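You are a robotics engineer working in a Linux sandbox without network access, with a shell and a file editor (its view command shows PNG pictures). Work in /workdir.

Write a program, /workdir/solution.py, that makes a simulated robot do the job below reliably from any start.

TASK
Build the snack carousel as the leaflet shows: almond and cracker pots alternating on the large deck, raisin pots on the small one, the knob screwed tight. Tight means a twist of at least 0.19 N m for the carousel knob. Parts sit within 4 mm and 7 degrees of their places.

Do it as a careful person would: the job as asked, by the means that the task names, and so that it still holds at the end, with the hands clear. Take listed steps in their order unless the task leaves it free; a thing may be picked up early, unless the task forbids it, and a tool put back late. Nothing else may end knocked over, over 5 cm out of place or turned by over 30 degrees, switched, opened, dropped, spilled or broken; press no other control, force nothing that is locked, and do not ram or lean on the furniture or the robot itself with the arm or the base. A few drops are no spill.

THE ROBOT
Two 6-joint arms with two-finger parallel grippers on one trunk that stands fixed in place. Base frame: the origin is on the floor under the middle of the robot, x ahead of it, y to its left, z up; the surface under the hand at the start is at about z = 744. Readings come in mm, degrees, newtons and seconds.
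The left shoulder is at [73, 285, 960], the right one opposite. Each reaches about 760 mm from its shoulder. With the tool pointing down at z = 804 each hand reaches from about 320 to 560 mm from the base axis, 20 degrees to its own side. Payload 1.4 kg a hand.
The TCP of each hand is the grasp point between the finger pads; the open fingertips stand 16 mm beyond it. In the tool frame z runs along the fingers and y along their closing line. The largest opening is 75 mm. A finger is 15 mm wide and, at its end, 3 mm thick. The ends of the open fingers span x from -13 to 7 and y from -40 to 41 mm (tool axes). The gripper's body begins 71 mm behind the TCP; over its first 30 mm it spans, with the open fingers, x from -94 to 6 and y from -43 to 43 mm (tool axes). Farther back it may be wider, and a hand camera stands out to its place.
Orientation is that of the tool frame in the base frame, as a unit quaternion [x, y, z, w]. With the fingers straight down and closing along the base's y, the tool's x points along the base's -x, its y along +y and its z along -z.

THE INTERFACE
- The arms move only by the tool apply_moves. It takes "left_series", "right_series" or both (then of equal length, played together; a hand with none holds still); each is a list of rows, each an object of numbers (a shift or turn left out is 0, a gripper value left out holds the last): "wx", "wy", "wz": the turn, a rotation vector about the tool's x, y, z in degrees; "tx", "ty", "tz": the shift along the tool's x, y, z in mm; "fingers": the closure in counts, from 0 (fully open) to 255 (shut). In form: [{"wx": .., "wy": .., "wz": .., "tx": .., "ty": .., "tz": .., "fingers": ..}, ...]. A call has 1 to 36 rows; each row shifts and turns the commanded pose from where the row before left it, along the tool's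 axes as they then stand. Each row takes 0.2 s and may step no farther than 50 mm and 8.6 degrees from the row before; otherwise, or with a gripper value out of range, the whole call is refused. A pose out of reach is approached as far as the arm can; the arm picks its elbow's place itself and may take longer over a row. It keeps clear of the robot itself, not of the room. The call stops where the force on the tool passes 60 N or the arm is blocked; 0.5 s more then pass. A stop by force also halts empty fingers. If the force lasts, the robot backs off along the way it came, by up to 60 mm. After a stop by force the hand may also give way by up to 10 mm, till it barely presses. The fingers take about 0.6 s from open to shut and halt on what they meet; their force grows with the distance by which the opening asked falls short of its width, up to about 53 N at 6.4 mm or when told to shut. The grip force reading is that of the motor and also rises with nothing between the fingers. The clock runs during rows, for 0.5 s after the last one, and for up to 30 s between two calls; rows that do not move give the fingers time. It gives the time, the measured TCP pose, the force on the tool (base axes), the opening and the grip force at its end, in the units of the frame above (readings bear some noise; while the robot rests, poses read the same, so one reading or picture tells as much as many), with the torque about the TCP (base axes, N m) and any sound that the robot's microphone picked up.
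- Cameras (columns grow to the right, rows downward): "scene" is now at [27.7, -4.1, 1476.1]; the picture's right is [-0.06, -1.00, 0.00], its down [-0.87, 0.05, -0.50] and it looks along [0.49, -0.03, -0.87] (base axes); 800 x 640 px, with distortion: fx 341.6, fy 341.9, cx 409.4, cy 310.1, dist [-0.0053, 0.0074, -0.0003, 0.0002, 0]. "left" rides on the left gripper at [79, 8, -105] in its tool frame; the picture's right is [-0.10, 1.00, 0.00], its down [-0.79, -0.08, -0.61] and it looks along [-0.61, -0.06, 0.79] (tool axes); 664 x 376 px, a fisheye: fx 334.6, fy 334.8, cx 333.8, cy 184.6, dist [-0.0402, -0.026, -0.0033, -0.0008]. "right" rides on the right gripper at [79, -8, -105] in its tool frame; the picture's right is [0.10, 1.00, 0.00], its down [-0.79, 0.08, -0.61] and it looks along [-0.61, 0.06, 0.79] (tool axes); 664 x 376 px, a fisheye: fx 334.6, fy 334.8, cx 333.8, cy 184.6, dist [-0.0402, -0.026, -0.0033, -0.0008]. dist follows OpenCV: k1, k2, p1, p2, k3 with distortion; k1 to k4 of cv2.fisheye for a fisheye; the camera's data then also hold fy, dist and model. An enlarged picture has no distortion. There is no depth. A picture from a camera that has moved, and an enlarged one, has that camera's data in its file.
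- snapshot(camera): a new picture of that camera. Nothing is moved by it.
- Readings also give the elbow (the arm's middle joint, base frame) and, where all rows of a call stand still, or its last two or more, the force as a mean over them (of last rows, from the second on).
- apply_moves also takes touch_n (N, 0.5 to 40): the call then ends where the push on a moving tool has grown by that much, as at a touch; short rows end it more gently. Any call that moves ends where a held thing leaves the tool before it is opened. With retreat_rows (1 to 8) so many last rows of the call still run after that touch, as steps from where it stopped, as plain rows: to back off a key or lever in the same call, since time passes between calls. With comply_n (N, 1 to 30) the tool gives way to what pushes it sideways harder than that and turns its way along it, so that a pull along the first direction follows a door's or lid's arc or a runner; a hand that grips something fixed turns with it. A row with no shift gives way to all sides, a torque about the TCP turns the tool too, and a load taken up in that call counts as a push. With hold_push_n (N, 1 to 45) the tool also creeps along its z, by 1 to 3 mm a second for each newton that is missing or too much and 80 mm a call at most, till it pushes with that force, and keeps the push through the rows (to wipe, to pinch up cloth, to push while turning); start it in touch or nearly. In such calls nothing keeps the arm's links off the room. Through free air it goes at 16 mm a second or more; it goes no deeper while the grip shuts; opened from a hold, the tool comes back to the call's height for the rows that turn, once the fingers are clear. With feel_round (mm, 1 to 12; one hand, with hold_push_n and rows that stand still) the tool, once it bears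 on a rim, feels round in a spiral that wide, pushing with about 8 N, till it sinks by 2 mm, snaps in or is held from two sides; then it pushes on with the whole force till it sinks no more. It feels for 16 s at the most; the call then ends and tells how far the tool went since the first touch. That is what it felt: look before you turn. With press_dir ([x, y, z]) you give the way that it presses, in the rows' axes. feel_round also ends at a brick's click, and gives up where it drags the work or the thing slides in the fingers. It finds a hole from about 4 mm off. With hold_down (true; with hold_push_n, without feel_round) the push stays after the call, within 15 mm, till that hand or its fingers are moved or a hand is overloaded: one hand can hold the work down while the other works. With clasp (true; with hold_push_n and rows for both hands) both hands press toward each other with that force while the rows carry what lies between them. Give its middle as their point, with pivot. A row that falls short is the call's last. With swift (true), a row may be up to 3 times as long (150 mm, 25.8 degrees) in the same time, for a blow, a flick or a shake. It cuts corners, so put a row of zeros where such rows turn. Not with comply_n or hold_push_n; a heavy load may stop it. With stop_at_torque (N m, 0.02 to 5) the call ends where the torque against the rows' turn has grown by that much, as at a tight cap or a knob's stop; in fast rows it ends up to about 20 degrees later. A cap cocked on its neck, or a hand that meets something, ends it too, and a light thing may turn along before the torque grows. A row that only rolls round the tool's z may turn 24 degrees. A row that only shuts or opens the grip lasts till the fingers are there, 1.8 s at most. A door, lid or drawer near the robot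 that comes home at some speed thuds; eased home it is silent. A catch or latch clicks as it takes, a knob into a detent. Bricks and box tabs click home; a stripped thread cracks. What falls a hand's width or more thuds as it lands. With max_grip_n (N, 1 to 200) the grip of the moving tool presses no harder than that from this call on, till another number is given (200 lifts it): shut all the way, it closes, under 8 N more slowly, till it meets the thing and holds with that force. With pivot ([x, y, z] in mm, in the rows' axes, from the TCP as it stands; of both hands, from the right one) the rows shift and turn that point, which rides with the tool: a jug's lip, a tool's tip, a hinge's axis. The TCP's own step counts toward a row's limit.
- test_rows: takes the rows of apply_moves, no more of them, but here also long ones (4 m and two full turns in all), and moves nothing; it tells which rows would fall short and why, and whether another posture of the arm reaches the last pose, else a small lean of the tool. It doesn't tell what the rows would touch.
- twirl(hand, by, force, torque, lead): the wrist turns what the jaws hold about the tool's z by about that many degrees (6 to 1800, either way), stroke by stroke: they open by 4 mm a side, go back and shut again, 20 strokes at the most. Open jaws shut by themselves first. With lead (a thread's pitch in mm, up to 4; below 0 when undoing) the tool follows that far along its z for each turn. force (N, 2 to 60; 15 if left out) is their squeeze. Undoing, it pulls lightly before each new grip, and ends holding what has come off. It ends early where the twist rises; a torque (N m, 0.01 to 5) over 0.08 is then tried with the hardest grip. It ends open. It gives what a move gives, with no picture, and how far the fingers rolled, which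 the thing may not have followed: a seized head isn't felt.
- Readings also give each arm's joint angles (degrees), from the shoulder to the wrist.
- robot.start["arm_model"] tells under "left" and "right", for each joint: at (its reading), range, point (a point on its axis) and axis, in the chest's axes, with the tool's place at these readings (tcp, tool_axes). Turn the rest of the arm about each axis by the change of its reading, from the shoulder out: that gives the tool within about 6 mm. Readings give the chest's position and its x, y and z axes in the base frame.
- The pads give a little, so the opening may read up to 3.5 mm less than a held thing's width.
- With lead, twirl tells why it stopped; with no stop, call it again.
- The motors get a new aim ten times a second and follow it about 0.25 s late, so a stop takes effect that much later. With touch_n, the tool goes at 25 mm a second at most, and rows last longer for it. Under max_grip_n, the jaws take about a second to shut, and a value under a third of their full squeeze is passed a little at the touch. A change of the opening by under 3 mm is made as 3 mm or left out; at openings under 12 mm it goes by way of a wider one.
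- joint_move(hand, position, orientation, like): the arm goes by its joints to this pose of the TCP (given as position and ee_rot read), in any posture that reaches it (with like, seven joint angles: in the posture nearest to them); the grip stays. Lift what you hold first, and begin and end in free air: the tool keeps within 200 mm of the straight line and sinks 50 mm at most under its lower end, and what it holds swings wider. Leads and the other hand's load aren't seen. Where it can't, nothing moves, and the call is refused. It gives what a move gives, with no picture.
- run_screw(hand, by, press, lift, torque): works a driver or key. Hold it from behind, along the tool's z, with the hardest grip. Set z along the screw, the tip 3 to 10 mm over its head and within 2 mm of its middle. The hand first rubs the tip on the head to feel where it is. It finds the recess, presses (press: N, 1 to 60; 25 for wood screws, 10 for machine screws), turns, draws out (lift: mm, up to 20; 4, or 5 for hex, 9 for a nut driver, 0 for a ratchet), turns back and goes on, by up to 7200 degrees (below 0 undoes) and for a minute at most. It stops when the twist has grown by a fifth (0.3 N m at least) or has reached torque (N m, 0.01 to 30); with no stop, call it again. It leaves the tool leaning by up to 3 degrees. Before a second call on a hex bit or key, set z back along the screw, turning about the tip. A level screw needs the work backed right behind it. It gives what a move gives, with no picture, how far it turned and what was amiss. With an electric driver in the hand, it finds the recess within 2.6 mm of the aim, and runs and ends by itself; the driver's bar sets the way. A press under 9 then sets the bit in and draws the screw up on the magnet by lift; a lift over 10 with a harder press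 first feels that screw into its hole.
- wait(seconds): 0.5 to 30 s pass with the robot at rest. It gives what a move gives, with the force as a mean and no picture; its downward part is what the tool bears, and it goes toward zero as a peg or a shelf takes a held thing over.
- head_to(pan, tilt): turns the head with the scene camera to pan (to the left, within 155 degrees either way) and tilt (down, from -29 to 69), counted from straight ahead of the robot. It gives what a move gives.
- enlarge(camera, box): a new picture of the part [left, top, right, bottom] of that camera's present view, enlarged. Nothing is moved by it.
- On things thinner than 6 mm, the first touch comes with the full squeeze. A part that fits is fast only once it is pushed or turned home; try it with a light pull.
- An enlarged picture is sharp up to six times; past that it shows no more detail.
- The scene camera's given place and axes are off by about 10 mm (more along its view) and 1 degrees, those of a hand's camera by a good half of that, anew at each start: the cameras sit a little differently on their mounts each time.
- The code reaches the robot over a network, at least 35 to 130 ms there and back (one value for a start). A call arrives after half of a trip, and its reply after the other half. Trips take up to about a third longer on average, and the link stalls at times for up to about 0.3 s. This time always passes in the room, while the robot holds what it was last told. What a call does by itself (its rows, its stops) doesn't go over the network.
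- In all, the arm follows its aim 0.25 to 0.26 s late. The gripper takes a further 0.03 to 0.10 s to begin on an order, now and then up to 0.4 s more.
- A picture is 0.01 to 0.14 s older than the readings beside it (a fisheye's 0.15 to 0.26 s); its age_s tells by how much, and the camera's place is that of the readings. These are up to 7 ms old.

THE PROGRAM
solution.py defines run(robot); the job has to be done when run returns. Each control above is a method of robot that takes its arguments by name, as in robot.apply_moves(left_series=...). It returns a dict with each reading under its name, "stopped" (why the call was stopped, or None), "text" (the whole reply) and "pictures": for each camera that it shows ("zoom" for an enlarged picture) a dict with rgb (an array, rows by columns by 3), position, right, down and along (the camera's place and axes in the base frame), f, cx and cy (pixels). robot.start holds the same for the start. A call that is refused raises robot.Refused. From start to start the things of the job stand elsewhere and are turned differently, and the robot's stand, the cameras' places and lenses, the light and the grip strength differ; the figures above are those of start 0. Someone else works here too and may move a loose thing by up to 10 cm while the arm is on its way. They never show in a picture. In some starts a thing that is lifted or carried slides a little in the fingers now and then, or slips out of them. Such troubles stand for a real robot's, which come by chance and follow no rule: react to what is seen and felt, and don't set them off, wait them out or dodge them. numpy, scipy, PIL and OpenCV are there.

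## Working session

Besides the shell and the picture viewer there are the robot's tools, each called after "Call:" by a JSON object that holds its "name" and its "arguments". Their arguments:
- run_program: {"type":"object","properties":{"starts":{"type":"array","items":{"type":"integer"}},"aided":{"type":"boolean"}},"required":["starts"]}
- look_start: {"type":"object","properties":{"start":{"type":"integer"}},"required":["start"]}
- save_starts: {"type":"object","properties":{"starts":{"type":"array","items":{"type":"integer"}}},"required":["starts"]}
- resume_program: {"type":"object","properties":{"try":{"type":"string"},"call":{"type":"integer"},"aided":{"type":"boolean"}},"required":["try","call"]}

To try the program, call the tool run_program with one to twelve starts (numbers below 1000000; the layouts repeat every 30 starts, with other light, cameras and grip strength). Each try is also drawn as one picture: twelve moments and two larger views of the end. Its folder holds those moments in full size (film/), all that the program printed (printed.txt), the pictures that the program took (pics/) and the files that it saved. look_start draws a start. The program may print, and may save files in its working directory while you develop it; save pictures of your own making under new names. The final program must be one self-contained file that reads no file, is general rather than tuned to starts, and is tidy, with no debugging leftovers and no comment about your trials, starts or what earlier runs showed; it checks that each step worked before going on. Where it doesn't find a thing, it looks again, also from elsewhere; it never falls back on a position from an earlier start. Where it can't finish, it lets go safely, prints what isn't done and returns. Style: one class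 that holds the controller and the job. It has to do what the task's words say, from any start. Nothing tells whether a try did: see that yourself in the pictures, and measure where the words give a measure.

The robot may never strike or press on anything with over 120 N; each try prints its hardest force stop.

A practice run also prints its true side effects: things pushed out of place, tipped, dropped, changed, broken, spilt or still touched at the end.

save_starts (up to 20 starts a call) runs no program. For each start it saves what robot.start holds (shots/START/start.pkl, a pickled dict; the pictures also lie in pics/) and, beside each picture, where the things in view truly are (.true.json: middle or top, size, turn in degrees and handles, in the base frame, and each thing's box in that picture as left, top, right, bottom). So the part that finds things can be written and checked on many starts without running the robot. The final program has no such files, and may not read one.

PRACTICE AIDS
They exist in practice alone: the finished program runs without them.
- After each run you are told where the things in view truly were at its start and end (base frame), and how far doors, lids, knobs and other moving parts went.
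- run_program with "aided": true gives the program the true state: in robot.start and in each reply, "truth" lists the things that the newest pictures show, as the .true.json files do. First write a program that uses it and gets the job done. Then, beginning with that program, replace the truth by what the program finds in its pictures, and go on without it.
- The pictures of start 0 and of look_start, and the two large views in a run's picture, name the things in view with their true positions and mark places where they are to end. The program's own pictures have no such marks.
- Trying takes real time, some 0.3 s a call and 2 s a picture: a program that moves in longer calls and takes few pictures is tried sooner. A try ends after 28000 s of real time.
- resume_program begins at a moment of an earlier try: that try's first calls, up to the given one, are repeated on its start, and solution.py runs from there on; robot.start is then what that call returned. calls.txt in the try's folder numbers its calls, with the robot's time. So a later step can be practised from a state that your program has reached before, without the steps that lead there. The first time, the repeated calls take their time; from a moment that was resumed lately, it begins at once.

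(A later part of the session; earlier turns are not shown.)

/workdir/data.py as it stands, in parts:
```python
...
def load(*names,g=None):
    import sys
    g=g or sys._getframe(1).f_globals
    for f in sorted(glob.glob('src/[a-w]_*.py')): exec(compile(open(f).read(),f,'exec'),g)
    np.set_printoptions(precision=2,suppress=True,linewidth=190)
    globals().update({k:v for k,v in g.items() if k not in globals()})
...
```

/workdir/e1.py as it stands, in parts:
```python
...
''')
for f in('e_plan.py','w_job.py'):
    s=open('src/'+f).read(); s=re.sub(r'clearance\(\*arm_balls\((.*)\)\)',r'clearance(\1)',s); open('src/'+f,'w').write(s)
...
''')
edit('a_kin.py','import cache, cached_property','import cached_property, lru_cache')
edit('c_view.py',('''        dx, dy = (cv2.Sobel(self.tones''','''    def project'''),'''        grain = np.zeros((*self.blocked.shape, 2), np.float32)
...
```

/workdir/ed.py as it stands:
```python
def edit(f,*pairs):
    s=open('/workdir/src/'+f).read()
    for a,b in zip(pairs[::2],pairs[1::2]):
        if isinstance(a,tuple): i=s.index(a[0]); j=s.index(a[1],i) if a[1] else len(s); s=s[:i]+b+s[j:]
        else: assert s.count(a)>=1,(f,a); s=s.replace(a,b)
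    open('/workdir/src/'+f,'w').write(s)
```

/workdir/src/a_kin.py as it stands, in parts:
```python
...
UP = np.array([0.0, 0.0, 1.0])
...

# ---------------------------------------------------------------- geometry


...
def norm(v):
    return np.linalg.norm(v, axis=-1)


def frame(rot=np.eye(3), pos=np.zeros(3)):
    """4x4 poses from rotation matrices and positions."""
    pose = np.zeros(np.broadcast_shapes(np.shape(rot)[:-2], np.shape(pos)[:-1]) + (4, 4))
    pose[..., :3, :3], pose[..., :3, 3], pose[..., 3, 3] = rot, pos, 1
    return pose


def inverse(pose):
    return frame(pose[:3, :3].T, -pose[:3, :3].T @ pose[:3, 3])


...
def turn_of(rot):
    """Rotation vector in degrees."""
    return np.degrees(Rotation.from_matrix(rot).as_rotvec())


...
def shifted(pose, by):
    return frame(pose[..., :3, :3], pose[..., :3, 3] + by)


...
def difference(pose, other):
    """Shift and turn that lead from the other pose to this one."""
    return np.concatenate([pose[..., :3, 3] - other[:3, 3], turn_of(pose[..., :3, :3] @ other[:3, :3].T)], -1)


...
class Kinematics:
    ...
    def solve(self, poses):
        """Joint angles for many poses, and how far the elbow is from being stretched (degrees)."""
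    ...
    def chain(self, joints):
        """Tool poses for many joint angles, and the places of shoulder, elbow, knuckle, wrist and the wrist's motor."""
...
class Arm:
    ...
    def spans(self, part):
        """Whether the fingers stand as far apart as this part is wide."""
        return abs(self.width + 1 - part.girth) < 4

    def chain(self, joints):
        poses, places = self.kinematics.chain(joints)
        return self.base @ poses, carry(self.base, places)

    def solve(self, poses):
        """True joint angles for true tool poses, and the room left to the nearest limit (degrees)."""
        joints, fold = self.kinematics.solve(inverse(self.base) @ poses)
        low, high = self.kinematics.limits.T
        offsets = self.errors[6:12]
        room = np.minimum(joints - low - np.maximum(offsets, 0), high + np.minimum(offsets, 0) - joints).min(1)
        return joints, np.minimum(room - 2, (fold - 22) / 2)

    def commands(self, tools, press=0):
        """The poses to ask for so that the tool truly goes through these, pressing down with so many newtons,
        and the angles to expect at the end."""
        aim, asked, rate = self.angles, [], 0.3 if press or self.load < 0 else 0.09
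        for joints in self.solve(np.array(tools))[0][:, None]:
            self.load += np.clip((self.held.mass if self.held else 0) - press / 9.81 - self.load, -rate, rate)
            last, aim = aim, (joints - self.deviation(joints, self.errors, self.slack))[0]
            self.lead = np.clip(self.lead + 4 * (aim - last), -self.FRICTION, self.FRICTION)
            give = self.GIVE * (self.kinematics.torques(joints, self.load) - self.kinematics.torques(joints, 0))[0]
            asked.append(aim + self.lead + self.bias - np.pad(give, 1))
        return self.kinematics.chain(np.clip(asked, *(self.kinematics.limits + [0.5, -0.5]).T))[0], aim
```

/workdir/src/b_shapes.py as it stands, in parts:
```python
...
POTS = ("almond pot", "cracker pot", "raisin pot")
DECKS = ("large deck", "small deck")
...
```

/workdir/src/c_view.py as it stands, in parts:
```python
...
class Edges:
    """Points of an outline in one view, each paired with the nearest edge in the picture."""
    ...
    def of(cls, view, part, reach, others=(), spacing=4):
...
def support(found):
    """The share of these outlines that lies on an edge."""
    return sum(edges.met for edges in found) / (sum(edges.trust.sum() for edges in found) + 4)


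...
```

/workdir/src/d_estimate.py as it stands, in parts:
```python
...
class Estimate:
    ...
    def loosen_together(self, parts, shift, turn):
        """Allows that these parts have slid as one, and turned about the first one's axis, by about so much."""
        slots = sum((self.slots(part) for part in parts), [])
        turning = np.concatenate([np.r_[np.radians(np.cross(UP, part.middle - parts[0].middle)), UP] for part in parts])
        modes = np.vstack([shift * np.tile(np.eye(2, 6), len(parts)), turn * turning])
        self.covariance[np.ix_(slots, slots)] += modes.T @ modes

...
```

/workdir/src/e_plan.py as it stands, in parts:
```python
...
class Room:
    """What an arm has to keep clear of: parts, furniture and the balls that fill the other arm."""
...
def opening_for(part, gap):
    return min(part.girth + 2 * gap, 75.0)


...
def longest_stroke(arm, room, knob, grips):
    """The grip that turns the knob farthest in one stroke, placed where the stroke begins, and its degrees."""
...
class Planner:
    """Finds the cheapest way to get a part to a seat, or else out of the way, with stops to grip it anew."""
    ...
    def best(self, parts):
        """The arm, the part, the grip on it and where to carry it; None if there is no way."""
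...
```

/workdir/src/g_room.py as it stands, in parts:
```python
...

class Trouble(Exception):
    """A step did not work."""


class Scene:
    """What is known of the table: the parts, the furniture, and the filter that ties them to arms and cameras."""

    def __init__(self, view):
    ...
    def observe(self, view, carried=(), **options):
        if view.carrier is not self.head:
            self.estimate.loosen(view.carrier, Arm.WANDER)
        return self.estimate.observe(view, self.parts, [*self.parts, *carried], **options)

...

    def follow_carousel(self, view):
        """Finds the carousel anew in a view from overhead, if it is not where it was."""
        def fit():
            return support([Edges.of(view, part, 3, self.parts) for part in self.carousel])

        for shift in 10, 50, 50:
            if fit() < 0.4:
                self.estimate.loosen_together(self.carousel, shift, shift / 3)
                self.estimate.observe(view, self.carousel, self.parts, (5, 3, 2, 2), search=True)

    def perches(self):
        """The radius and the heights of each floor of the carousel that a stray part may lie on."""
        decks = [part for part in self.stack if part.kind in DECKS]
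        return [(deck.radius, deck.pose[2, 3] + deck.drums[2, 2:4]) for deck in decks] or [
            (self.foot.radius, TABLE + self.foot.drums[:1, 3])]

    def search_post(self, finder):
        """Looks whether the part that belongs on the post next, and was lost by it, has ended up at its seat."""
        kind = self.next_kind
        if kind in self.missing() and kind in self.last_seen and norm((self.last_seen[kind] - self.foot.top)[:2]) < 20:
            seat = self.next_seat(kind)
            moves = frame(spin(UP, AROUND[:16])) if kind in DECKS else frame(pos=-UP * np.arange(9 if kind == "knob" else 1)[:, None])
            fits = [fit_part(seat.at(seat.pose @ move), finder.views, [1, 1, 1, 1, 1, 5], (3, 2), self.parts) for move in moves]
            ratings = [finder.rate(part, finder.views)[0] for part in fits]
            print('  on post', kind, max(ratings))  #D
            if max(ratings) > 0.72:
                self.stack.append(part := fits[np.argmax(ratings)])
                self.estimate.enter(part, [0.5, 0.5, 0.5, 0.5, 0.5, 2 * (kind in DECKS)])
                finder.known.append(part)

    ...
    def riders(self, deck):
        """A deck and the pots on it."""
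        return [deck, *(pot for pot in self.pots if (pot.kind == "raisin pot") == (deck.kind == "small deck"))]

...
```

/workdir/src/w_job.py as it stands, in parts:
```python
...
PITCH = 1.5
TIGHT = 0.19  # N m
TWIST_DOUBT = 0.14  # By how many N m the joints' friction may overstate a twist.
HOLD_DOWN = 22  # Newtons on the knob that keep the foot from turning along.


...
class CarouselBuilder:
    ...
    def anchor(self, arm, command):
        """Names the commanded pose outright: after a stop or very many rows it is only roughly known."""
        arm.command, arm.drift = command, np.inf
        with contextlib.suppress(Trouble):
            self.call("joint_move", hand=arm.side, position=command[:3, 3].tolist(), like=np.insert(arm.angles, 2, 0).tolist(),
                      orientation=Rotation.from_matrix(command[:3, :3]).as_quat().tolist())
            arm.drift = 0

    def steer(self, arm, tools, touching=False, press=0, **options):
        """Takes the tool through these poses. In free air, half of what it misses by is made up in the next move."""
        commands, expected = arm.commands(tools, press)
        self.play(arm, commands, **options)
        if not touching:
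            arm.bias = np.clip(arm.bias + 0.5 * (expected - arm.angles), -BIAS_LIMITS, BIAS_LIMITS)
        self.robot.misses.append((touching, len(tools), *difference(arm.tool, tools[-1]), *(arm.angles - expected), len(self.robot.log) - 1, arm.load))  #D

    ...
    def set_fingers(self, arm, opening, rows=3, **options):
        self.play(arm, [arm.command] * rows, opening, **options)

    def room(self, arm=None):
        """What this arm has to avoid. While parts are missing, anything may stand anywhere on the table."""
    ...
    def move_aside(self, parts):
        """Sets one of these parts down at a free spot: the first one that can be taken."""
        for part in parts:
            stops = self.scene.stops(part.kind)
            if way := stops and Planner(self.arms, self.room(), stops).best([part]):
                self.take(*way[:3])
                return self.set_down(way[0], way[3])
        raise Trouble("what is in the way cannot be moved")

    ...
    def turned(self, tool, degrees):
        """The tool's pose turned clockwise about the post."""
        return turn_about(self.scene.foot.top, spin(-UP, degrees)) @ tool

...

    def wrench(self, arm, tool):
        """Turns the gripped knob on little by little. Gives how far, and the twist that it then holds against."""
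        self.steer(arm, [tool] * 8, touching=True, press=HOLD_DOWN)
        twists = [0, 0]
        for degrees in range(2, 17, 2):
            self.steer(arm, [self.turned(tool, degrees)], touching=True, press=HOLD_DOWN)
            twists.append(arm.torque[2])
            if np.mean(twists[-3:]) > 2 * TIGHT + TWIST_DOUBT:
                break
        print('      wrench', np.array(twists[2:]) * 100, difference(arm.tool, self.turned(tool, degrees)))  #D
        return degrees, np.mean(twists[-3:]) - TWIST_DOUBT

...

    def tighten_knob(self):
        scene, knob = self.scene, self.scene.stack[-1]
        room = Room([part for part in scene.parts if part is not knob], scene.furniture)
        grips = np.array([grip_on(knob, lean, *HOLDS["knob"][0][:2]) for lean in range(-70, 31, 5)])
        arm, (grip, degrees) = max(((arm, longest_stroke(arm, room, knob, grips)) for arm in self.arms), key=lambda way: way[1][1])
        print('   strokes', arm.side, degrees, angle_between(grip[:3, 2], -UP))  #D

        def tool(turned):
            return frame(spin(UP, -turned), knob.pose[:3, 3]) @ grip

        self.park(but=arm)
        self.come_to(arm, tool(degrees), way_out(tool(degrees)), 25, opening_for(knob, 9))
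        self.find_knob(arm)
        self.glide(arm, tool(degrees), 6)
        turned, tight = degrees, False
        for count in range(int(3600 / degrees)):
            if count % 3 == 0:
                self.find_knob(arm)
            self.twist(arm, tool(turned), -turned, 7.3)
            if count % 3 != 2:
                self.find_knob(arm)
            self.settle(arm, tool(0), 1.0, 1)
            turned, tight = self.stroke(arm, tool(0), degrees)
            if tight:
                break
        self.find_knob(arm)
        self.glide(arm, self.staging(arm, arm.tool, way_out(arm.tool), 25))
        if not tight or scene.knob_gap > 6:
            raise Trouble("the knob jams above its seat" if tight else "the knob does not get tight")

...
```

```bash
cd /workdir && ls runs/021_start66 runs/017_start*| head -40; grep -A200 "STEP None" runs/021_start66/printed.txt | grep -v "^   see" | cut -c1-170 | head -60; grep -A200 "STEP None" runs/021_start86/printed.txt | grep -v "^   see\|^   knob" | cut -c1-170 | tail -12
```

```text
runs/017_start0:
calls.txt
film
film.png
log.pkl
pics
printed.txt
solution.py
state.pkl

runs/017_start10:
calls.txt
film
film.png
log.pkl
pics
printed.txt
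solution.py
state.pkl

runs/017_start5:
calls.txt
film
film.png
log.pkl
pics
printed.txt
solution.py
state.pkl

runs/021_start66:
calls.txt
film
film.png
log.pkl
pics
printed.txt
solution.py
state.pkl
STEP None 0 call 532 t 985.0
   strokes left 142.5 65.0
   knob 537 0.82 [0.  1.4 0. ] gap 7.6
   knob 540 0.83 [-0.   0.1  0.3] gap 8.0
   knob 543 0.85 [-0.1 -0.6  0.2] gap 8.1
   stroke gap 8.1 turned 142 [-1.2  0.4 -2.9  0.5 -0.1  0. ] [7. 0. 4.] [-2.3 -1.3  6.2]
   knob 551 0.85 [0.4 0.3 0.3] gap 7.8
   stroke gap 7.8 turned 142 [-1.4  0.3 -1.5  0.4 -0.1  0.1] [-7.  4.  2.] [-3.   1.1  4.5]
   stroke gap 7.2 turned 142 [-1.5 -0.1 -1.1  0.2 -0.6 -0.2] [-6. -6.  0.] [-5.1  0.9  5.7]
   knob 566 0.82 [-0.2  0.6  0.3] gap 6.9
   knob 569 0.82 [ 0.1 -0.2  0.1] gap 7.0
   stroke gap 7.0 turned 142 [-1.3  0.4 -0.3  0.  -0.3 -0.1] [-7. 10.  1.] [ 0.9 -0.6  5.6]
   knob 578 0.84 [ 0.  -0.2  0.1] gap 6.5
   stroke gap 6.5 turned 142 [-1.7 -0.1  0.1  0.1 -0.2 -0. ] [-6.  1.  7.] [-7.6  1.9  6.1]
   stroke gap 5.9 turned 142 [-1.6 -0.  -2.9  0.7 -0.2 -0.1] [ -7. -12.   3.] [-4.6  1.1  5. ]
   knob 593 0.82 [-0.1  0.6  0.3] gap 5.7
   knob 596 0.82 [ 0.1 -0.5  0.2] gap 5.9
   stroke gap 5.9 turned 142 [-1.8 -0.8  3.1 -0.4  0.2 -0.2] [ 1. -2.  0.] [-3.   0.9  6.1]
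   knob 605 0.84 [ 0.3  0.4 -0.1] gap 5.2
   stroke gap 5.2 turned 142 [-2.  -0.2 -1.2  0.4 -0.   0.1] [-10. -12.   1.] [-2.7  0.9  5. ]
   stroke gap 4.6 turned 142 [-3.6 -1.2 -7.8  1.2  0.9 -0.1] [-9. -4.  6.] [-2.7 -0.6 20.4]
   knob 621 0.84 [-0.1  0.3  0.3] gap 4.4
   knob 624 0.83 [ 0.1 -0.7  0.1] gap 4.5
   stroke gap 4.5 turned 142 [-3.6 -0.8 -9.5  1.8  0.7 -0.1] [-9. -7.  6.] [-3.4 -1.1 19.3]
   knob 634 0.82 [-0.3  0.3  0.1] gap 4.0
   stroke gap 4.0 turned 142 [-3.3 -1.4 -9.   1.8  0.8 -0. ] [-12.  -6.   2.] [-2.  -0.6 19.7]
   stroke gap 3.4 turned 142 [-3.6 -0.3 -9.   1.4  0.7 -0.2] [-24.  10.   1.] [-2.5 -0.2 19.5]
   knob 651 0.84 [-0.2  0.5  0.3] gap 3.1
   knob 654 0.85 [ 0.  -0.2  0.1] gap 3.2
   !! call 658 stopped in row 23 (left hand): the torque grew by the amount asked; the commanded pose is  [513.4, 48.7, 932.9] [209.9, -341.9, 1164.0] 1253.3
      wrench [36. 34. 23. 20. 20. -2. -4.  4.] [ -6.5   0.6 -21.8   1.8   3.4   0.2]
   stroke gap 3.2 turned 93 [ -6.5   0.6 -21.8   1.8   3.4   0.2] [ 2. -7.  4.] [ 4.8 -4.6 15.7]
   knob 673 0.80 [-0.6 -0.3  0.1] gap 2.9
   !! call 677 stopped in row 5 (left hand): the torque grew by the amount asked; the commanded pose is n [513.4, 46.4, 931.6] [209.9, -342.0, 1164.0] 1278.1
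      wrench [26. 34. 14. 20. 32. 11. 26. 20.] [  0.7   1.3 -29.1  -0.7   3.2  -0.3]
   stroke gap 2.9 turned 24 [  0.7   1.3 -29.1  -0.7   3.2  -0.3] [ 7. 27. 20.] [ 9.4 -2.4 13.9]
   !! call 694 stopped in row 4 (left hand): the torque grew by the amount asked; the commanded pose is n [511.2, 46.4, 933.7] [210.0, -341.7, 1164.0] 1299.8
      wrench [42. 19. 31. 16. 21.  6. 14.  5.] [ -1.1   1.4 -20.8  -0.2   2.5  -0. ]
   stroke gap 2.8 turned 22 [ -1.1   1.4 -20.8  -0.2   2.5  -0. ] [ 0. -4.  5.] [ 3.9  0.1 16.8]
   knob 708 0.84 [-0.2  1.   0.4] gap 3.1
   knob 711 0.83 [ 0.1  0.7 -0.3] gap 2.8
   !! call 715 stopped in row 4 (left hand): the torque grew by the amount asked; the commanded pose is n [510.1, 45.9, 936.2] [210.0, -341.9, 1164.0] 1323.7
      wrench [50. 29. 24.  3. 17. -1.  9.  7.] [ -0.6   0.5 -20.2  -0.2   2.4  -0.6]
   stroke gap 2.8 turned 22 [ -0.6   0.5 -20.2  -0.2   2.4  -0.6] [ 2. -1.  7.] [ 5.2 -1.5 16.6]
   knob 730 0.84 [ 0.1  0.6 -0. ] gap 2.7
   !! call 734 stopped in row 4 (left hand): the torque grew by the amount asked; the commanded pose is n [512.4, 48.2, 935.3] [210.0, -341.7, 1164.0] 1346.3
      wrench [28. 29. 23.  5. 17.  9. 13. 12.] [ -0.1   0.7 -19.9   0.2   2.5  -0.1]
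   stroke gap 2.7 turned 21 [ -0.1   0.7 -19.9   0.2   2.5  -0.1] [-5. -4. 12.] [ 4.7 -0.4 16.7]
   !! call 750 stopped in row 4 (left hand): the torque grew by the amount asked; the commanded pose is n [510.4, 49.0, 936.4] [210.0, -341.7, 1164.0] 1366.4
      wrench [33. 36. 20. 20. 25. 27. 12. 22.] [ -5.1   3.3 -10.6   1.4   1.5   0.1]
   stroke gap 2.6 turned 20 [ -5.1   3.3 -10.6   1.4   1.5   0.1] [  6. -17.  22.] [-0.6 -0.6 18.1]
   knob 764 0.82 [1.  3.4 0.3] gap 2.8
   knob 767 0.83 [ 0.4  0.3 -0.2] gap 2.6
   !! call 770 stopped in row 3 (left hand): the torque grew by the amount asked; the commanded pose is n [511.9, 49.6, 938.4] [210.0, -341.7, 1164.0] 1389.4
      wrench [41. 38. 19. 31.  8.  3.  3.  7.] [ -0.8   0.4 -14.    0.3   1.8   0.1]
   stroke gap 2.6 turned 19 [ -0.8   0.4 -14.    0.3   1.8   0.1] [  1. -20.   7.] [ 2.3 -1.5 16.9]
   knob 785 0.84 [ 0.1 -0.1  0. ] gap 2.6
   !! call 788 stopped in row 3 (left hand): the torque grew by the amount asked; the commanded pose is n [512.8, 50.9, 938.4] [210.0, -341.7, 1164.0] 1410.6
      wrench [26. 25. 27. 39.  5.  2.  1. -7.] [ -1.1   0.3 -14.    0.2   1.8  -0.3]
   stroke gap 2.6 turned 18 [ -1.1   0.3 -14.    0.2   1.8  -0.3] [ 4. -4. -7.] [ 3.3 -1.4 19. ]
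   stroke gap 6.0 turned 135 [-1.7  0.9 -3.2 -0.1  0.3  0.3] [-3. 26.  8.] [-0.7 -2.   5.4]
   stroke gap 5.6 turned 135 [-1.4  0.1 -4.2  0.2  0.7  0. ] [6. 0. 4.] [-1.9 -5.   3.4]
   stroke gap 5.1 turned 135 [-1.1  0.1 -0.9 -0.1  0.3 -0.1] [  6. -10.   6.] [-3.3 -4.6  4.1]
   stroke gap 4.8 turned 135 [-1.5 -0.1 -5.5  0.2  1.1  0.2] [-7. -7.  6.] [-1.5 -2.8 19.2]
   stroke gap 4.1 turned 135 [-1.6  0.1 -5.2  0.1  1.2  0.5] [-16.  11.   6.] [-0.5 -1.9 19.4]
   stroke gap 3.5 turned 135 [-1.9  0.1 -4.8  0.1  1.2  0.5] [-14.  -4.  10.] [-1.  -1.2 20. ]
   !! call 774 stopped in row 26 (right hand): the torque grew by the amount asked; the commanded pose is [227.3, 345.2, 1171.5] [516.9, -27.6, 959.7] 1541.7
      wrench [36. 26. 47. 45. 52. 33. 48. 53.] [-4.1  5.4 -8.3 -0.6  1.6  2.8]
   stroke gap 3.1 turned 111 [-4.1  5.4 -8.3 -0.6  1.6  2.8] [ 2. -7. 53.] [-0.6 -2.8 19.6]
Not done: check the raisin pot, which is not seen at its place
                                                                                                                                                                          
END t 1562.8 real 2877 cpu 167
```

```bash
cd /workdir && python3 - <<'E'
import pickle
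L=pickle.load(open('runs/017_start0/log.pkl','rb'))
for n,k,r in L[::-1]:
    if r.get('truth'):
        for t in r['truth']:
            if 'knob' in str(t) or 'foot' in str(t): print(t)
        break
print(L[-1][2]['text'][:1500])
E
tail -5 runs/021_start66/calls.txt; cat rd.py; cat src/x7.py
```

```text
t: 1082.4
left_position: [227.5, 338.3, 1167.1]
left_ee_rot: [-0.125, 0.903, 0.037, 0.411]
left_ft_force: [0.3, -0.2, 1.3]
left_wrist_torque: [-0.04, 0.04, -0.05]
left_width: 54.1
left_grip_force: 0.1
left_joint angles: [-14.3, -38.2, 0.0, 92.5, 77.1, 89.1, 1.9]
left_elbow: [-79.1, 264.9, 1166.9]
right_position: [207.8, -341.2, 1163.2]
right_ee_rot: [0.128, 0.912, -0.052, 0.386]
right_ft_force: [-0.7, 1.8, 0.6]
right_wrist_torque: [-0.02, -0.03, -0.02]
right_width: 46.0
right_grip_force: 0.1
right_joint angles: [-15.7, -38.9, 0.0, 91.3, 81.8, 90.0, 0.3]
right_elbow: [-80.1, -261.2, 1164.9]
left joints allow a turn about the tool's z of: [150.0, -140.0]
chest position: [-0.1, -0.1, 960.0]
chest axes: [[1.0, 0.0, 0.0], [0.0, 1.0, 0.0], [0.0, 0.0, 1.0]]
head pan, tilt: [0.1, 57.0]
982 1652.4 s apply_moves
983 1655.9 s apply_moves
984 1655.9 s enlarge
985 1656.0 s enlarge
986 1656.1 s enlarge
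"""rd.py RUN side a b : readings"""
import sys,pickle,numpy as np
L=pickle.load(open('runs/'+sys.argv[1]+'/log.pkl','rb')); s=sys.argv[2]
for n in range(int(sys.argv[3]),int(sys.argv[4])+1):
    name,k,r=L[n]
    if s+'_position' in r and name!='wait':
        print(n,name[:5],len(k.get(s+'_series',[])),r[s+'_position'],'w',r[s+'_width'],'g',r[s+'_grip_force'],'F',r[s+'_ft_force'],'T',r[s+'_wrist_torque'],(r['stopped'] or '')[:20])
STEPS[:]=['knob','tight']
```

```bash
cd /workdir && cat ed.py && python3 - <<'E'
from ed import edit
edit('a_kin.py',
'''# ---------------------------------------------------------------- geometry
''','''
class Trouble(Exception):
    """A step did not work."""


# ---------------------------------------------------------------- geometry
''',
'''        aim, asked, rate = self.angles, [], 0.3 if press or self.load < 0 else 0.09
        for joints in self.solve(np.array(tools))[0][:, None]:
''','''        path, limits = self.solve(np.array(tools))[0], (self.kinematics.limits + [0.5, -0.5]).T
        if norm((self.chain(np.clip(path, *limits + self.errors[6:12]))[0] - tools)[:, :3, 3]).max() > 20:
            raise Trouble("that is out of the arm's reach")
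        aim, asked, rate = self.angles, [], 0.3 if press or self.load < 0 else 0.09
        for joints in path[:, None]:
''',
'np.clip(asked, *(self.kinematics.limits + [0.5, -0.5]).T)','np.clip(asked, *limits)')
edit('g_room.py','''class Trouble(Exception):
    """A step did not work."""


''','',
('    def follow_carousel','    def perches'),'''    def follow_carousel(self, view):
        """Finds the carousel and each deck's turn anew in a view from overhead, if they are not as they were."""
        groups = [(self.carousel, shift, shift / 3) for shift in (10, 50, 50)]
        groups += [(self.riders(deck), 0, turn) for turn in (10, 25) for deck in self.stack[::-1] if deck.kind in DECKS]
        for parts, shift, turn in groups:
            if support([Edges.of(view, part, 3, self.parts) for part in parts if shift or part.kind in POTS]) < 0.4:
                self.estimate.loosen_together(parts, shift, turn)
                self.estimate.observe(view, parts, self.parts, (5, 3, 2, 2), search=True)

''',
'''norm((self.last_seen[kind] - self.foot.top)[:2]) < 20:''','''norm((self.last_seen[kind] - self.foot.top)[:2]) < 170:''')
E
grep -n "def support" -A12 src/c_view.py; sed -n 1,250p src/c_view.py
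```

```text
def edit(f,*pairs):
    s=open('/workdir/src/'+f).read()
    for a,b in zip(pairs[::2],pairs[1::2]):
        if isinstance(a,tuple): i=s.index(a[0]); j=s.index(a[1],i) if a[1] else len(s); s=s[:i]+b+s[j:]
        else: assert s.count(a)>=1,(f,a); s=s.replace(a,b)
    open('/workdir/src/'+f,'w').write(s)
159:def support(found):
160-    """The share of these outlines that lies on an edge."""
161-    return sum(edges.met for edges in found) / (sum(edges.trust.sum() for edges in found) + 4)
162-
163-
164-def edge_trust(kind, tags):
165-    """Glass, bright metal and the creases of plain parts show poor edges."""
166-    drum, edge, crease = tags.T
167-    trust = np.where(crease & (edge < BORE_TOP), 0.4, 1.0)
168-    if kind in POTS:
169-        trust[drum == 1] *= 0.2
170-    elif kind == "bearing":
171-        trust = np.where((drum == 0) & np.isin(edge, (TOP, BORE_TOP)), 1.0, 0.5 * (drum < 2))
# ---------------------------------------------------------------- pictures


def sample(image, pixels):
    grid = np.asarray(pixels, np.float32).reshape(-1, pixels.shape[-2], 2)
    values = cv2.remap(image, grid, None, cv2.INTER_LINEAR, borderMode=cv2.BORDER_REPLICATE)
    return values.reshape(pixels.shape[:-1] + image.shape[2:])


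class View:
    """A picture with its camera."""

    def __init__(self, picture, carrier=None):
        self.rgb, self.carrier = picture["rgb"], carrier
        if isinstance(carrier, Arm):
            self.angles, self.slack, self.opening = carrier.angles, carrier.slack, carrier.width
        axes = np.stack([picture["right"], picture["down"], picture["along"]], 1)
        self.pose = frame(Rotation.from_matrix(axes).as_matrix(), picture["position"])
        self.focal = np.array([picture["f"], picture.get("fy", picture["f"])], float)
        self.middle = np.array([picture["cx"], picture["cy"]], float)
        self.fisheye = picture.get("model") == "fisheye"
        self.dist = np.array(picture.get("dist", np.zeros(5)), float)
        self.size = np.array(self.rgb.shape[1::-1])
        self.blocked = np.zeros(self.rgb.shape[:2], np.uint8)

    @property
    def eye(self):
        return self.pose[:3, 3]

    @cached_property
    def tones(self):
        """Brightness and two colour differences, the latter stressed so that shadows count less."""
        smooth = cv2.GaussianBlur(self.rgb.astype(np.float32), (0, 0), 0.8)
        return smooth @ np.array([[1 / 3, 1, 0.4], [1 / 3, -1, 0.4], [1 / 3, 0, -0.8]], np.float32)

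    @cached_property
    def grain(self):
        """Edge strength (0 to 1) times the cosine and sine of twice the edge normal's direction."""
        grain = np.zeros((*self.blocked.shape, 2), np.float32)
        for tone in self.tones.transpose(2, 0, 1):
            dx, dy = (cv2.Sobel(tone, cv2.CV_32F, i, 1 - i, scale=1 / 8) for i in (1, 0))
            grain[..., 0] += dx * dx - dy * dy
            grain[..., 1] += 2 * dx * dy
        grain = cv2.GaussianBlur(grain, (0, 0), 1.2)
        grain /= (np.hypot(grain[..., 0], grain[..., 1]) + (0.03 * (self.tones[..., 0] + 25)) ** 2)[..., None]
        return grain

    def project(self, points, pose=None):
        pose = self.pose if pose is None else pose
        local = (np.asarray(points, float) - pose[:3, 3]) @ pose[:3, :3]
        k = self.dist
        if self.fisheye:
            radius = np.maximum(np.hypot(local[..., 0], local[..., 1]), 1e-9)
            t = np.minimum(np.arctan2(radius, local[..., 2]), 1.3)
            flat = local[..., :2] * (t * np.polyval([*k[::-1], 1], t * t) / radius)[..., None]
        else:
            flat = local[..., :2] / np.maximum(local[..., 2:], 1.0)
            if k.any():
                r2 = np.sum(flat ** 2, -1, keepdims=True)
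                flat = flat * (1 + k[0] * r2 + k[1] * r2 ** 2 + 2 * (flat @ k[[3, 2]])[..., None]) + r2 * k[[3, 2]]
        return flat * self.focal + self.middle

    def rays(self, pixels):
        flat = (np.asarray(pixels, float) - self.middle) / self.focal
        if self.fisheye:
            bent = t = np.maximum(norm(flat), 1e-9)
            for _ in range(8):
                t = bent / np.polyval([*self.dist[::-1], 1], np.minimum(t * t, 1.7))
            flat = flat * (np.tan(np.minimum(t, 1.4)) / bent)[..., None]
        return unit(np.concatenate([flat, np.ones_like(flat[..., :1])], -1)) @ self.pose[:3, :3].T

    def at_height(self, pixels, z):
        rays = self.rays(pixels)
        return self.eye + rays * (z - self.eye[2]) / rays[..., 2:]

    def pixels_per_mm(self, point):
        return self.focal[0] / norm(point - self.eye)

    def shows(self, points, border=3, pose=None):
        """Which points lie in the picture and clear of the robot."""
        pixels = self.project(points, pose)
        inside = np.all((pixels >= border) & (pixels < self.size - 1 - border), -1)
        if self.fisheye:
            inside &= norm(pixels - self.middle) < 0.9 * self.focal[0]
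        index = np.clip(np.round(pixels), 0, self.size - 1).astype(int)
        return inside & (self.blocked[index[..., 1], index[..., 0]] == 0)

    def block_fingers(self):
        self.blocked[:] = 0
        finger = np.vstack([FINGER_OUTLINE, (8, 25, -58), (-10, 25, -80), (-70, 0, -56)]) + [0, self.opening / 2, 0]
        body = np.array([(8, 62, -56), (8, -62, -56), (8, -62, -90), (8, 62, -90)], float)
        for corners in (finger, finger * [1, -1, 1], body):
            border = np.linspace(corners, np.roll(corners, -1, 0), 6, axis=1).reshape(-1, 3)
            border = [np.round(self.project(border, self.carrier.lens)).astype(np.int32)]
            cv2.fillPoly(self.blocked, border, 1)
            cv2.polylines(self.blocked, border, True, 1, int(5 + self.focal[0] / 200))

    def block_balls(self, middles, radii):
        for pixel, size in zip(self.project(middles), radii * self.pixels_per_mm(middles)):
            if norm(pixel - self.middle) < 2 * self.size[0]:
                cv2.circle(self.blocked, pixel.round().astype(int).tolist(), int(size), 1, -1)


class Edges:
    """Points of an outline in one view, each paired with the nearest edge in the picture."""

    def __init__(self, view, points, tangents, trust, reach):
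        self.view, self.points, self.trust = view, points, trust
        self.pixels = view.project(points)
        self.flow = (view.project(points[:, None] + 0.1 * np.eye(3)) - self.pixels[:, None]) / 0.1
        along = unit(np.einsum("pi,pij->pj", tangents, self.flow))
        self.normals = along[:, ::-1] * [1, -1]
        self.tolerance = 0.6 * reach
        self.offsets, contrast = self.search(along, reach) if reach and len(points) else np.zeros((2, len(points)))
        self.weights = trust * np.clip(contrast / 0.05 - 0.2, 0, 1)

    @classmethod
    def of(cls, view, part, reach, others=(), spacing=4):
        local, tangents, tags = part.outline(view.eye, max(1.2, spacing / view.pixels_per_mm(part.middle)))
        points, trust = carry(part.pose, local), edge_trust(part.kind, tags)
        seen = view.shows(points) & (trust > 0)
        for other in in_front_of(part, others, view.eye) if seen.any() else ():
            back = inverse(other.pose)
            seen &= ~other.hides(carry(back, points), carry(back, view.eye), 0.8)
        edges = cls(view, points[seen], tangents[seen] @ part.pose[:3, :3].T, trust[seen], reach)
        edges.drums, edges.share_in_view = tags[seen, 0], trust[seen].sum() / max(trust.sum(), 1e-9)
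        return edges

    def search(self, along, reach):
        steps = np.arange(-np.ceil(reach) - 2, np.ceil(reach) + 2.1, 0.5)
        line = self.pixels[:, None] + steps[:, None] * self.normals[:, None]
        profile = sum(sample(self.view.tones, line + k * along[:, None]) for k in (-1.5, 0, 1.5)) / 3
        slope = norm(profile[:, 3:] - profile[:, :-3]) / 1.5
        steps = (steps[3:] + steps[:-3]) / 2
        contrast = slope / (profile[:, :, 0].mean(1, keepdims=True) + 25)
        peak = (slope[:, 1:-1] >= slope[:, :-2]) & (slope[:, 1:-1] > slope[:, 2:])
        merit = (contrast / (contrast + 0.08) * np.exp(-0.5 * (steps / reach) ** 2))[:, 1:-1] * peak
        row, best = np.arange(len(line)), merit.argmax(1) + 1
        before, here, after = (slope[row, best + k] for k in (-1, 0, 1))
        fine = np.clip(0.5 * (after - before) / np.maximum(2 * here - before - after, 1e-6), -1, 1)
        return steps[best] + 0.5 * fine, contrast[row, best] * peak.any(1)

    def slopes(self, about):
        """How far each point moves toward its edge as the outline shifts, turns and grows (percent) about a point."""
        push, lever = np.einsum("pij,pj->pi", self.flow, self.normals), self.points - about
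        return np.column_stack([push, np.radians(np.cross(lever, push)), np.sum(lever * push, 1) / 100])

    def equations(self, slopes, step):
        """Normal equations for the step onto the edges, with outliers held down."""
        misses = (self.offsets - slopes @ step) / self.tolerance
        weighted = slopes.T * self.weights / (1 + misses ** 2) ** 2 / max(self.tolerance, 1) ** 2
        return weighted @ slopes, weighted @ self.offsets

    @property
    def met(self):
        return np.sum(self.weights * np.exp(-0.5 * (self.offsets / self.tolerance) ** 2))


def support(found):
    """The share of these outlines that lies on an edge."""
    return sum(edges.met for edges in found) / (sum(edges.trust.sum() for edges in found) + 4)


def edge_trust(kind, tags):
    """Glass, bright metal and the creases of plain parts show poor edges."""
    drum, edge, crease = tags.T
    trust = np.where(crease & (edge < BORE_TOP), 0.4, 1.0)
    if kind in POTS:
        trust[drum == 1] *= 0.2
    elif kind == "bearing":
        trust = np.where((drum == 0) & np.isin(edge, (TOP, BORE_TOP)), 1.0, 0.5 * (drum < 2))
    elif kind == "knob":
        trust[crease == 1] = 0.15
    elif kind in DECKS:
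        trust[(drum > 1) & (crease == 1)] = 0
        trust[drum < 2] *= 0.5
    return trust


def in_front_of(part, others, eye):
    others = [other for other in others if other is not part]
    if not others:
        return []
    sights = np.array([thing.middle - eye for thing in (part, *others)])
    spreads = np.degrees([np.hypot(thing.radius, thing.height / 2) for thing in (part, *others)] / norm(sights))
    return [others[i] for i in np.flatnonzero(angle_between(sights[1:], sights[0]) < spreads[1:] + spreads[0])]


def step_onto(found, about, moved, spread):
    """A shift and turn toward the edges; what has been moved so far is drawn to zero as the spread says."""
    step, prior = np.zeros(6), np.diag(np.maximum(spread, 1e-4) ** -2.0)
    slopes = [edges.slopes(about)[:, :6] for edges in found]
    for _ in range(3):
        terms = [edges.equations(slope, step) for edges, slope in zip(found, slopes)]
        step = np.linalg.solve(prior + sum(term[0] for term in terms), sum(term[1] for term in terms) - prior @ moved)
    return step


def fit_part(part, views, spread, reaches, others=()):
    """A copy of the part moved onto its edges; spread tells how freely it may shift (mm) and turn (degrees)."""
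    others = [other for other in others if other is not part]
    part, moved = part.at(part.pose), np.zeros(6)
    for reach in reaches:
        step = step_onto([Edges.of(view, part, reach, others) for view in views], part.middle, moved, spread)
        part.adjust(step)
        moved += step
    return part


def find_slide(part, tool, views, others):
    """A copy of a held part, slid and tipped between the pads to where the views show its edges."""
    grid = np.mgrid[-15:16, -15:16].T
    shifts, tried = grid @ tool[:3, [0, 2]].T, []
    grains = [cv2.GaussianBlur(view.grain * (view.blocked == 0)[..., None], (0, 0), 0.6 * view.pixels_per_mm(part.middle))
              for view in views]
    for tip in np.linspace(-30, 30, 61 if part.kind in DECKS else 25):
        tipped = part.at(turn_about(carry(tool, 8 * UP), spin(tool[:3, 1], tip)) @ part.pose)
        merit = -0.015 * len(views) * np.hypot(norm(grid) / 10, tip / 20)
        for view, grain in zip(views, grains):
            edges = Edges.of(view, tipped, 0, others, 7)
            if len(edges.points):
                pixels = edges.pixels + np.tensordot(shifts, edges.flow, (2, 1))
                agreement = np.einsum("ijpk,pk,p->ij", sample(grain, pixels), doubled(edges.normals), edges.trust)
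                merit += (0.2 * agreement + 0.8 * ndimage.maximum_filter(agreement, 3)) / (edges.trust.sum() + 8)
        tried.append((merit.max(), shifted(tipped.pose, shifts.reshape(-1, 3)[merit.argmax()])))
    return part.at(max(tried, key=lambda entry: entry[0])[1])


def fit_mount(views, mount):
    """The camera's true pose in the tool frame, from the fingers, which alone stay sharp in the mean of many views."""
    mean = copy.copy(views[0])
    mean.tones = np.mean([view.tones for view in views], 0)
    points, tangents = finger_edges(np.mean([view.opening for view in views]))
    mean.pose = mount
    normals = Edges(mean, points, tangents, np.ones(len(points)), 1).normals
    shifts = np.mgrid[-18:19:2, -18:19:2, -18:19:2].reshape(3, -1).T
    pixels = mean.project(points - shifts[:, None])
    shade = np.log(cv2.GaussianBlur(mean.tones[..., 0], (0, 0), 1.5) + 10)
    mean.pose = shifted(mount, shifts[np.sum(sample(shade, pixels + 3 * normals) - sample(shade, pixels - 3 * normals), 1).argmax()])
    for reach in (6, 4, 3, 2, 2):
        edges = Edges(mean, points, tangents, np.ones(len(points)), reach)
        mean.pose = nudge(mean.eye, -step_onto([edges], mean.eye, difference(mount, mean.pose), [12] * 3 + [1.2] * 3)) @ mean.pose
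    return mean.pose, support([edges])


def doubled(normals):
    return np.stack([normals[..., 0] ** 2 - normals[..., 1] ** 2, 2 * normals[..., 0] * normals[..., 1]], -1)
```

```bash
cd /workdir && python3 - <<'E'
from ed import edit
edit('w_job.py',
'''HOLD_DOWN = 22  # Newtons on the knob that keep the foot from turning along.
''','''HOLD_DOWN = 8, 8, 12, 16, 20  # Newtons on the knob, to keep the foot from turning along: more for each new try.
''',
'''        arm.command, arm.drift = command, np.inf
''','''        arm.command, arm.drift, arm.load = command, np.inf, max(arm.load, 0)
''',
('    def wrench(','    def tighten_knob'),'''    def wrench(self, arm, tool, press):
        """Turns the gripped knob on little by little. Gives how far, and the twist that it has held against."""
        self.steer(arm, [tool] * (1 + press // 3), touching=True, press=press)
        twists = [0, 0]
        for degrees in range(2, 17, 2):
            self.steer(arm, [self.turned(tool, degrees)], touching=True, press=press)
            twists.append(arm.torque[2])
            twist = np.convolve(twists, [0.5, 0.5]).max() - TWIST_DOUBT
            if twist > 1.6 * TIGHT:
                break
        print('      wrench', press, np.array(twists[2:]) * 100, difference(arm.tool, self.turned(tool, degrees)))  #D
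        return degrees, twist

    def stroke(self, arm, tool, degrees, presses):
        """Grips the knob, turns it until it resists, and lets go. Gives how far it turned, and whether it is tight."""
        knob, twist = self.scene.stack[-1], 0
        self.set_fingers(arm, 0, 5, max_grip_n=200)
        if not arm.spans(knob):
            raise Trouble("the fingers missed the knob")
        self.steer(arm, [tool] * 3, touching=True, press=HOLD_DOWN[0])
        try:
            self.twist(arm, tool, degrees, 4 if self.scene.knob_gap < 5 else 7, touching=True, press=HOLD_DOWN[0], stop_at_torque=0.2)
        except Trouble:
            degrees = -turn_of((arm.tool @ inverse(tool))[:3, :3])[2]
            more, twist = self.wrench(arm, self.turned(tool, degrees), next(presses))
            degrees += more
        print('   stroke gap %.1f turned %.0f' % (self.scene.knob_gap, degrees), difference(arm.tool, self.turned(tool, degrees)), (arm.torque * 100), arm.force, arm.width)  #D
        self.steer(arm, [self.turned(tool, degrees)] * int(1 - arm.load / 0.3), touching=True)
        self.set_fingers(arm, opening_for(knob, 9))
        knob.pose = shifted(knob.pose, -degrees / 360 * PITCH * UP)
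        return degrees, twist > TIGHT

''',
'''        arm, (grip, degrees) = max(((arm, longest_stroke(arm, room, knob, grips)) for arm in self.arms), key=lambda way: way[1][1])
''','''        knob.pose = frame(pos=knob.pose[:3, 3])
        arm, (grip, degrees) = max(((arm, longest_stroke(arm, room, knob, grips)) for arm in self.arms), key=lambda way: way[1][1])
        if degrees <= 0:
            raise Trouble("no hand can turn the knob where it is")
''',
'''        turned, tight = degrees, False
''','''        turned, tight, presses = degrees, False, itertools.cycle(HOLD_DOWN)
''',
'self.stroke(arm, tool(0), degrees)','self.stroke(arm, tool(0), degrees, presses)',
'''Planner(self.arms, self.room(), stops).best([part])''','''Planner(self.arms, Room(self.scene.parts, self.scene.furniture), stops).best([part])''')
E
grep -n "Trouble\|STEP\|plan" runs/021_start83/printed.txt | cut -c1-170 | tail -42; python3 rd.py 021_start66 left 540 548
```

```text
144:STEP pot 0 call 341 t 691.2
145: plan right cracker pot [ 593. -243.  775.] tilt 16 lean -40 hold 0 cost 3.7 take 3.3 stops 0 seat
155:STEP pot 0 call 364 t 738.9
156: plan right almond pot [ 547. -327.  779.] tilt 0 lean 0 hold 0 cost 3.0 take 2.4 stops 0 seat
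166:STEP pot 0 call 390 t 788.0
167: plan left cracker pot [ 317. -216.  764.] tilt 90 lean -80 hold 0 cost 4.8 take 3.7 stops 0 seat
176:STEP long spacer 0 call 416 t 842.0
177: plan right long spacer [ 403. -223.  769.] tilt 0 lean -50 hold 0 cost 4.1 take 3.3 stops 0 seat
196:STEP small deck 0 call 462 t 922.1
197: plan left small deck [412. 549. 766.] tilt 0 lean -20 hold 1 cost 4.5 take 3.7 stops 0 seat
211:STEP pot 0 call 493 t 981.1
212: plan left raisin pot [342.  11. 763.] tilt 0 lean -25 hold 0 cost 3.0 take 2.3 stops 0 seat
215:Trouble (pot): something is not where it was
216:STEP pot 1 call 496 t 989.1
223: plan right raisin pot [ 459. -316.  772.] tilt 0 lean -25 hold 0 cost 3.5 take 2.8 stops 0 seat
233:STEP pot 0 call 542 t 1066.7
234: plan left raisin pot [331.  10. 760.] tilt 90 lean 35 hold 0 cost 3.4 take 2.6 stops 0 seat
250:STEP pot 0 call 582 t 1148.3
251: plan right raisin pot [ 409. -387.  770.] tilt 16 lean 10 hold 0 cost 3.7 take 2.7 stops 0 seat
254:Trouble (pot): the fingers missed the raisin pot
255:STEP pot 1 call 591 t 1168.5
262: plan right raisin pot [ 408. -385.  772.] tilt 0 lean -25 hold 0 cost 3.7 take 3.1 stops 0 seat
272:STEP short spacer 0 call 641 t 1249.4
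273: plan left short spacer [356. -51. 749.] tilt 0 lean -20 hold 2 cost 4.9 take 3.4 stops 0 seat
285:STEP collar 0 call 671 t 1304.0
286: plan right collar [ 433. -441.  754.] tilt 0 lean -30 hold 3 cost 5.8 take 4.6 stops 0 seat
300:STEP knob 0 call 712 t 1369.6
301:Trouble (knob): no grip on the knob suits its seat
302:STEP knob 1 call 712 t 1369.6
303:Trouble (knob): no grip on the knob suits its seat
304:STEP knob 2 call 719 t 1385.0
305:Trouble (knob): no grip on the knob suits its seat
306:STEP knob 3 call 722 t 1385.0
307:Trouble (knob): no grip on the knob suits its seat
308:STEP knob 4 call 725 t 1385.0
309:Trouble (knob): no grip on the knob suits its seat
310:STEP knob 5 call 728 t 1385.0
311:Trouble (knob): no grip on the knob suits its seat
312:STEP knob 6 call 731 t 1385.0
313:Trouble (knob): no grip on the knob suits its seat
314:STEP knob 7 call 734 t 1385.0
315:Trouble (knob): no grip on the knob suits its seat
541 apply 22 [511.8, 42.0, 948.2] w 53.6 g 0.0 F [-2.9, 6.6, -0.4] T [-0.08, 0.07, 0.01] 
544 apply 5 [511.6, 43.0, 946.5] w 35.2 g 49.6 F [0.5, 0.2, 0.1] T [-0.16, -0.07, 0.03] 
545 apply 3 [510.9, 42.1, 944.3] w 35.0 g 49.7 F [2.1, 0.6, 5.7] T [-0.01, 0.05, -0.02] 
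546 apply 23 [518.6, 49.6, 942.8] w 35.0 g 49.7 F [-2.3, -1.3, 6.2] T [0.07, 0.0, 0.04] 
547 apply 3 [518.6, 48.6, 945.3] w 35.0 g 49.9 F [-1.7, 0.4, 0.2] T [0.04, -0.19, -0.07] 
548 apply 3 [520.1, 48.1, 944.7] w 54.1 g 0.1 F [1.4, -0.2, 0.6] T [0.02, -0.01, 0.0] 
```

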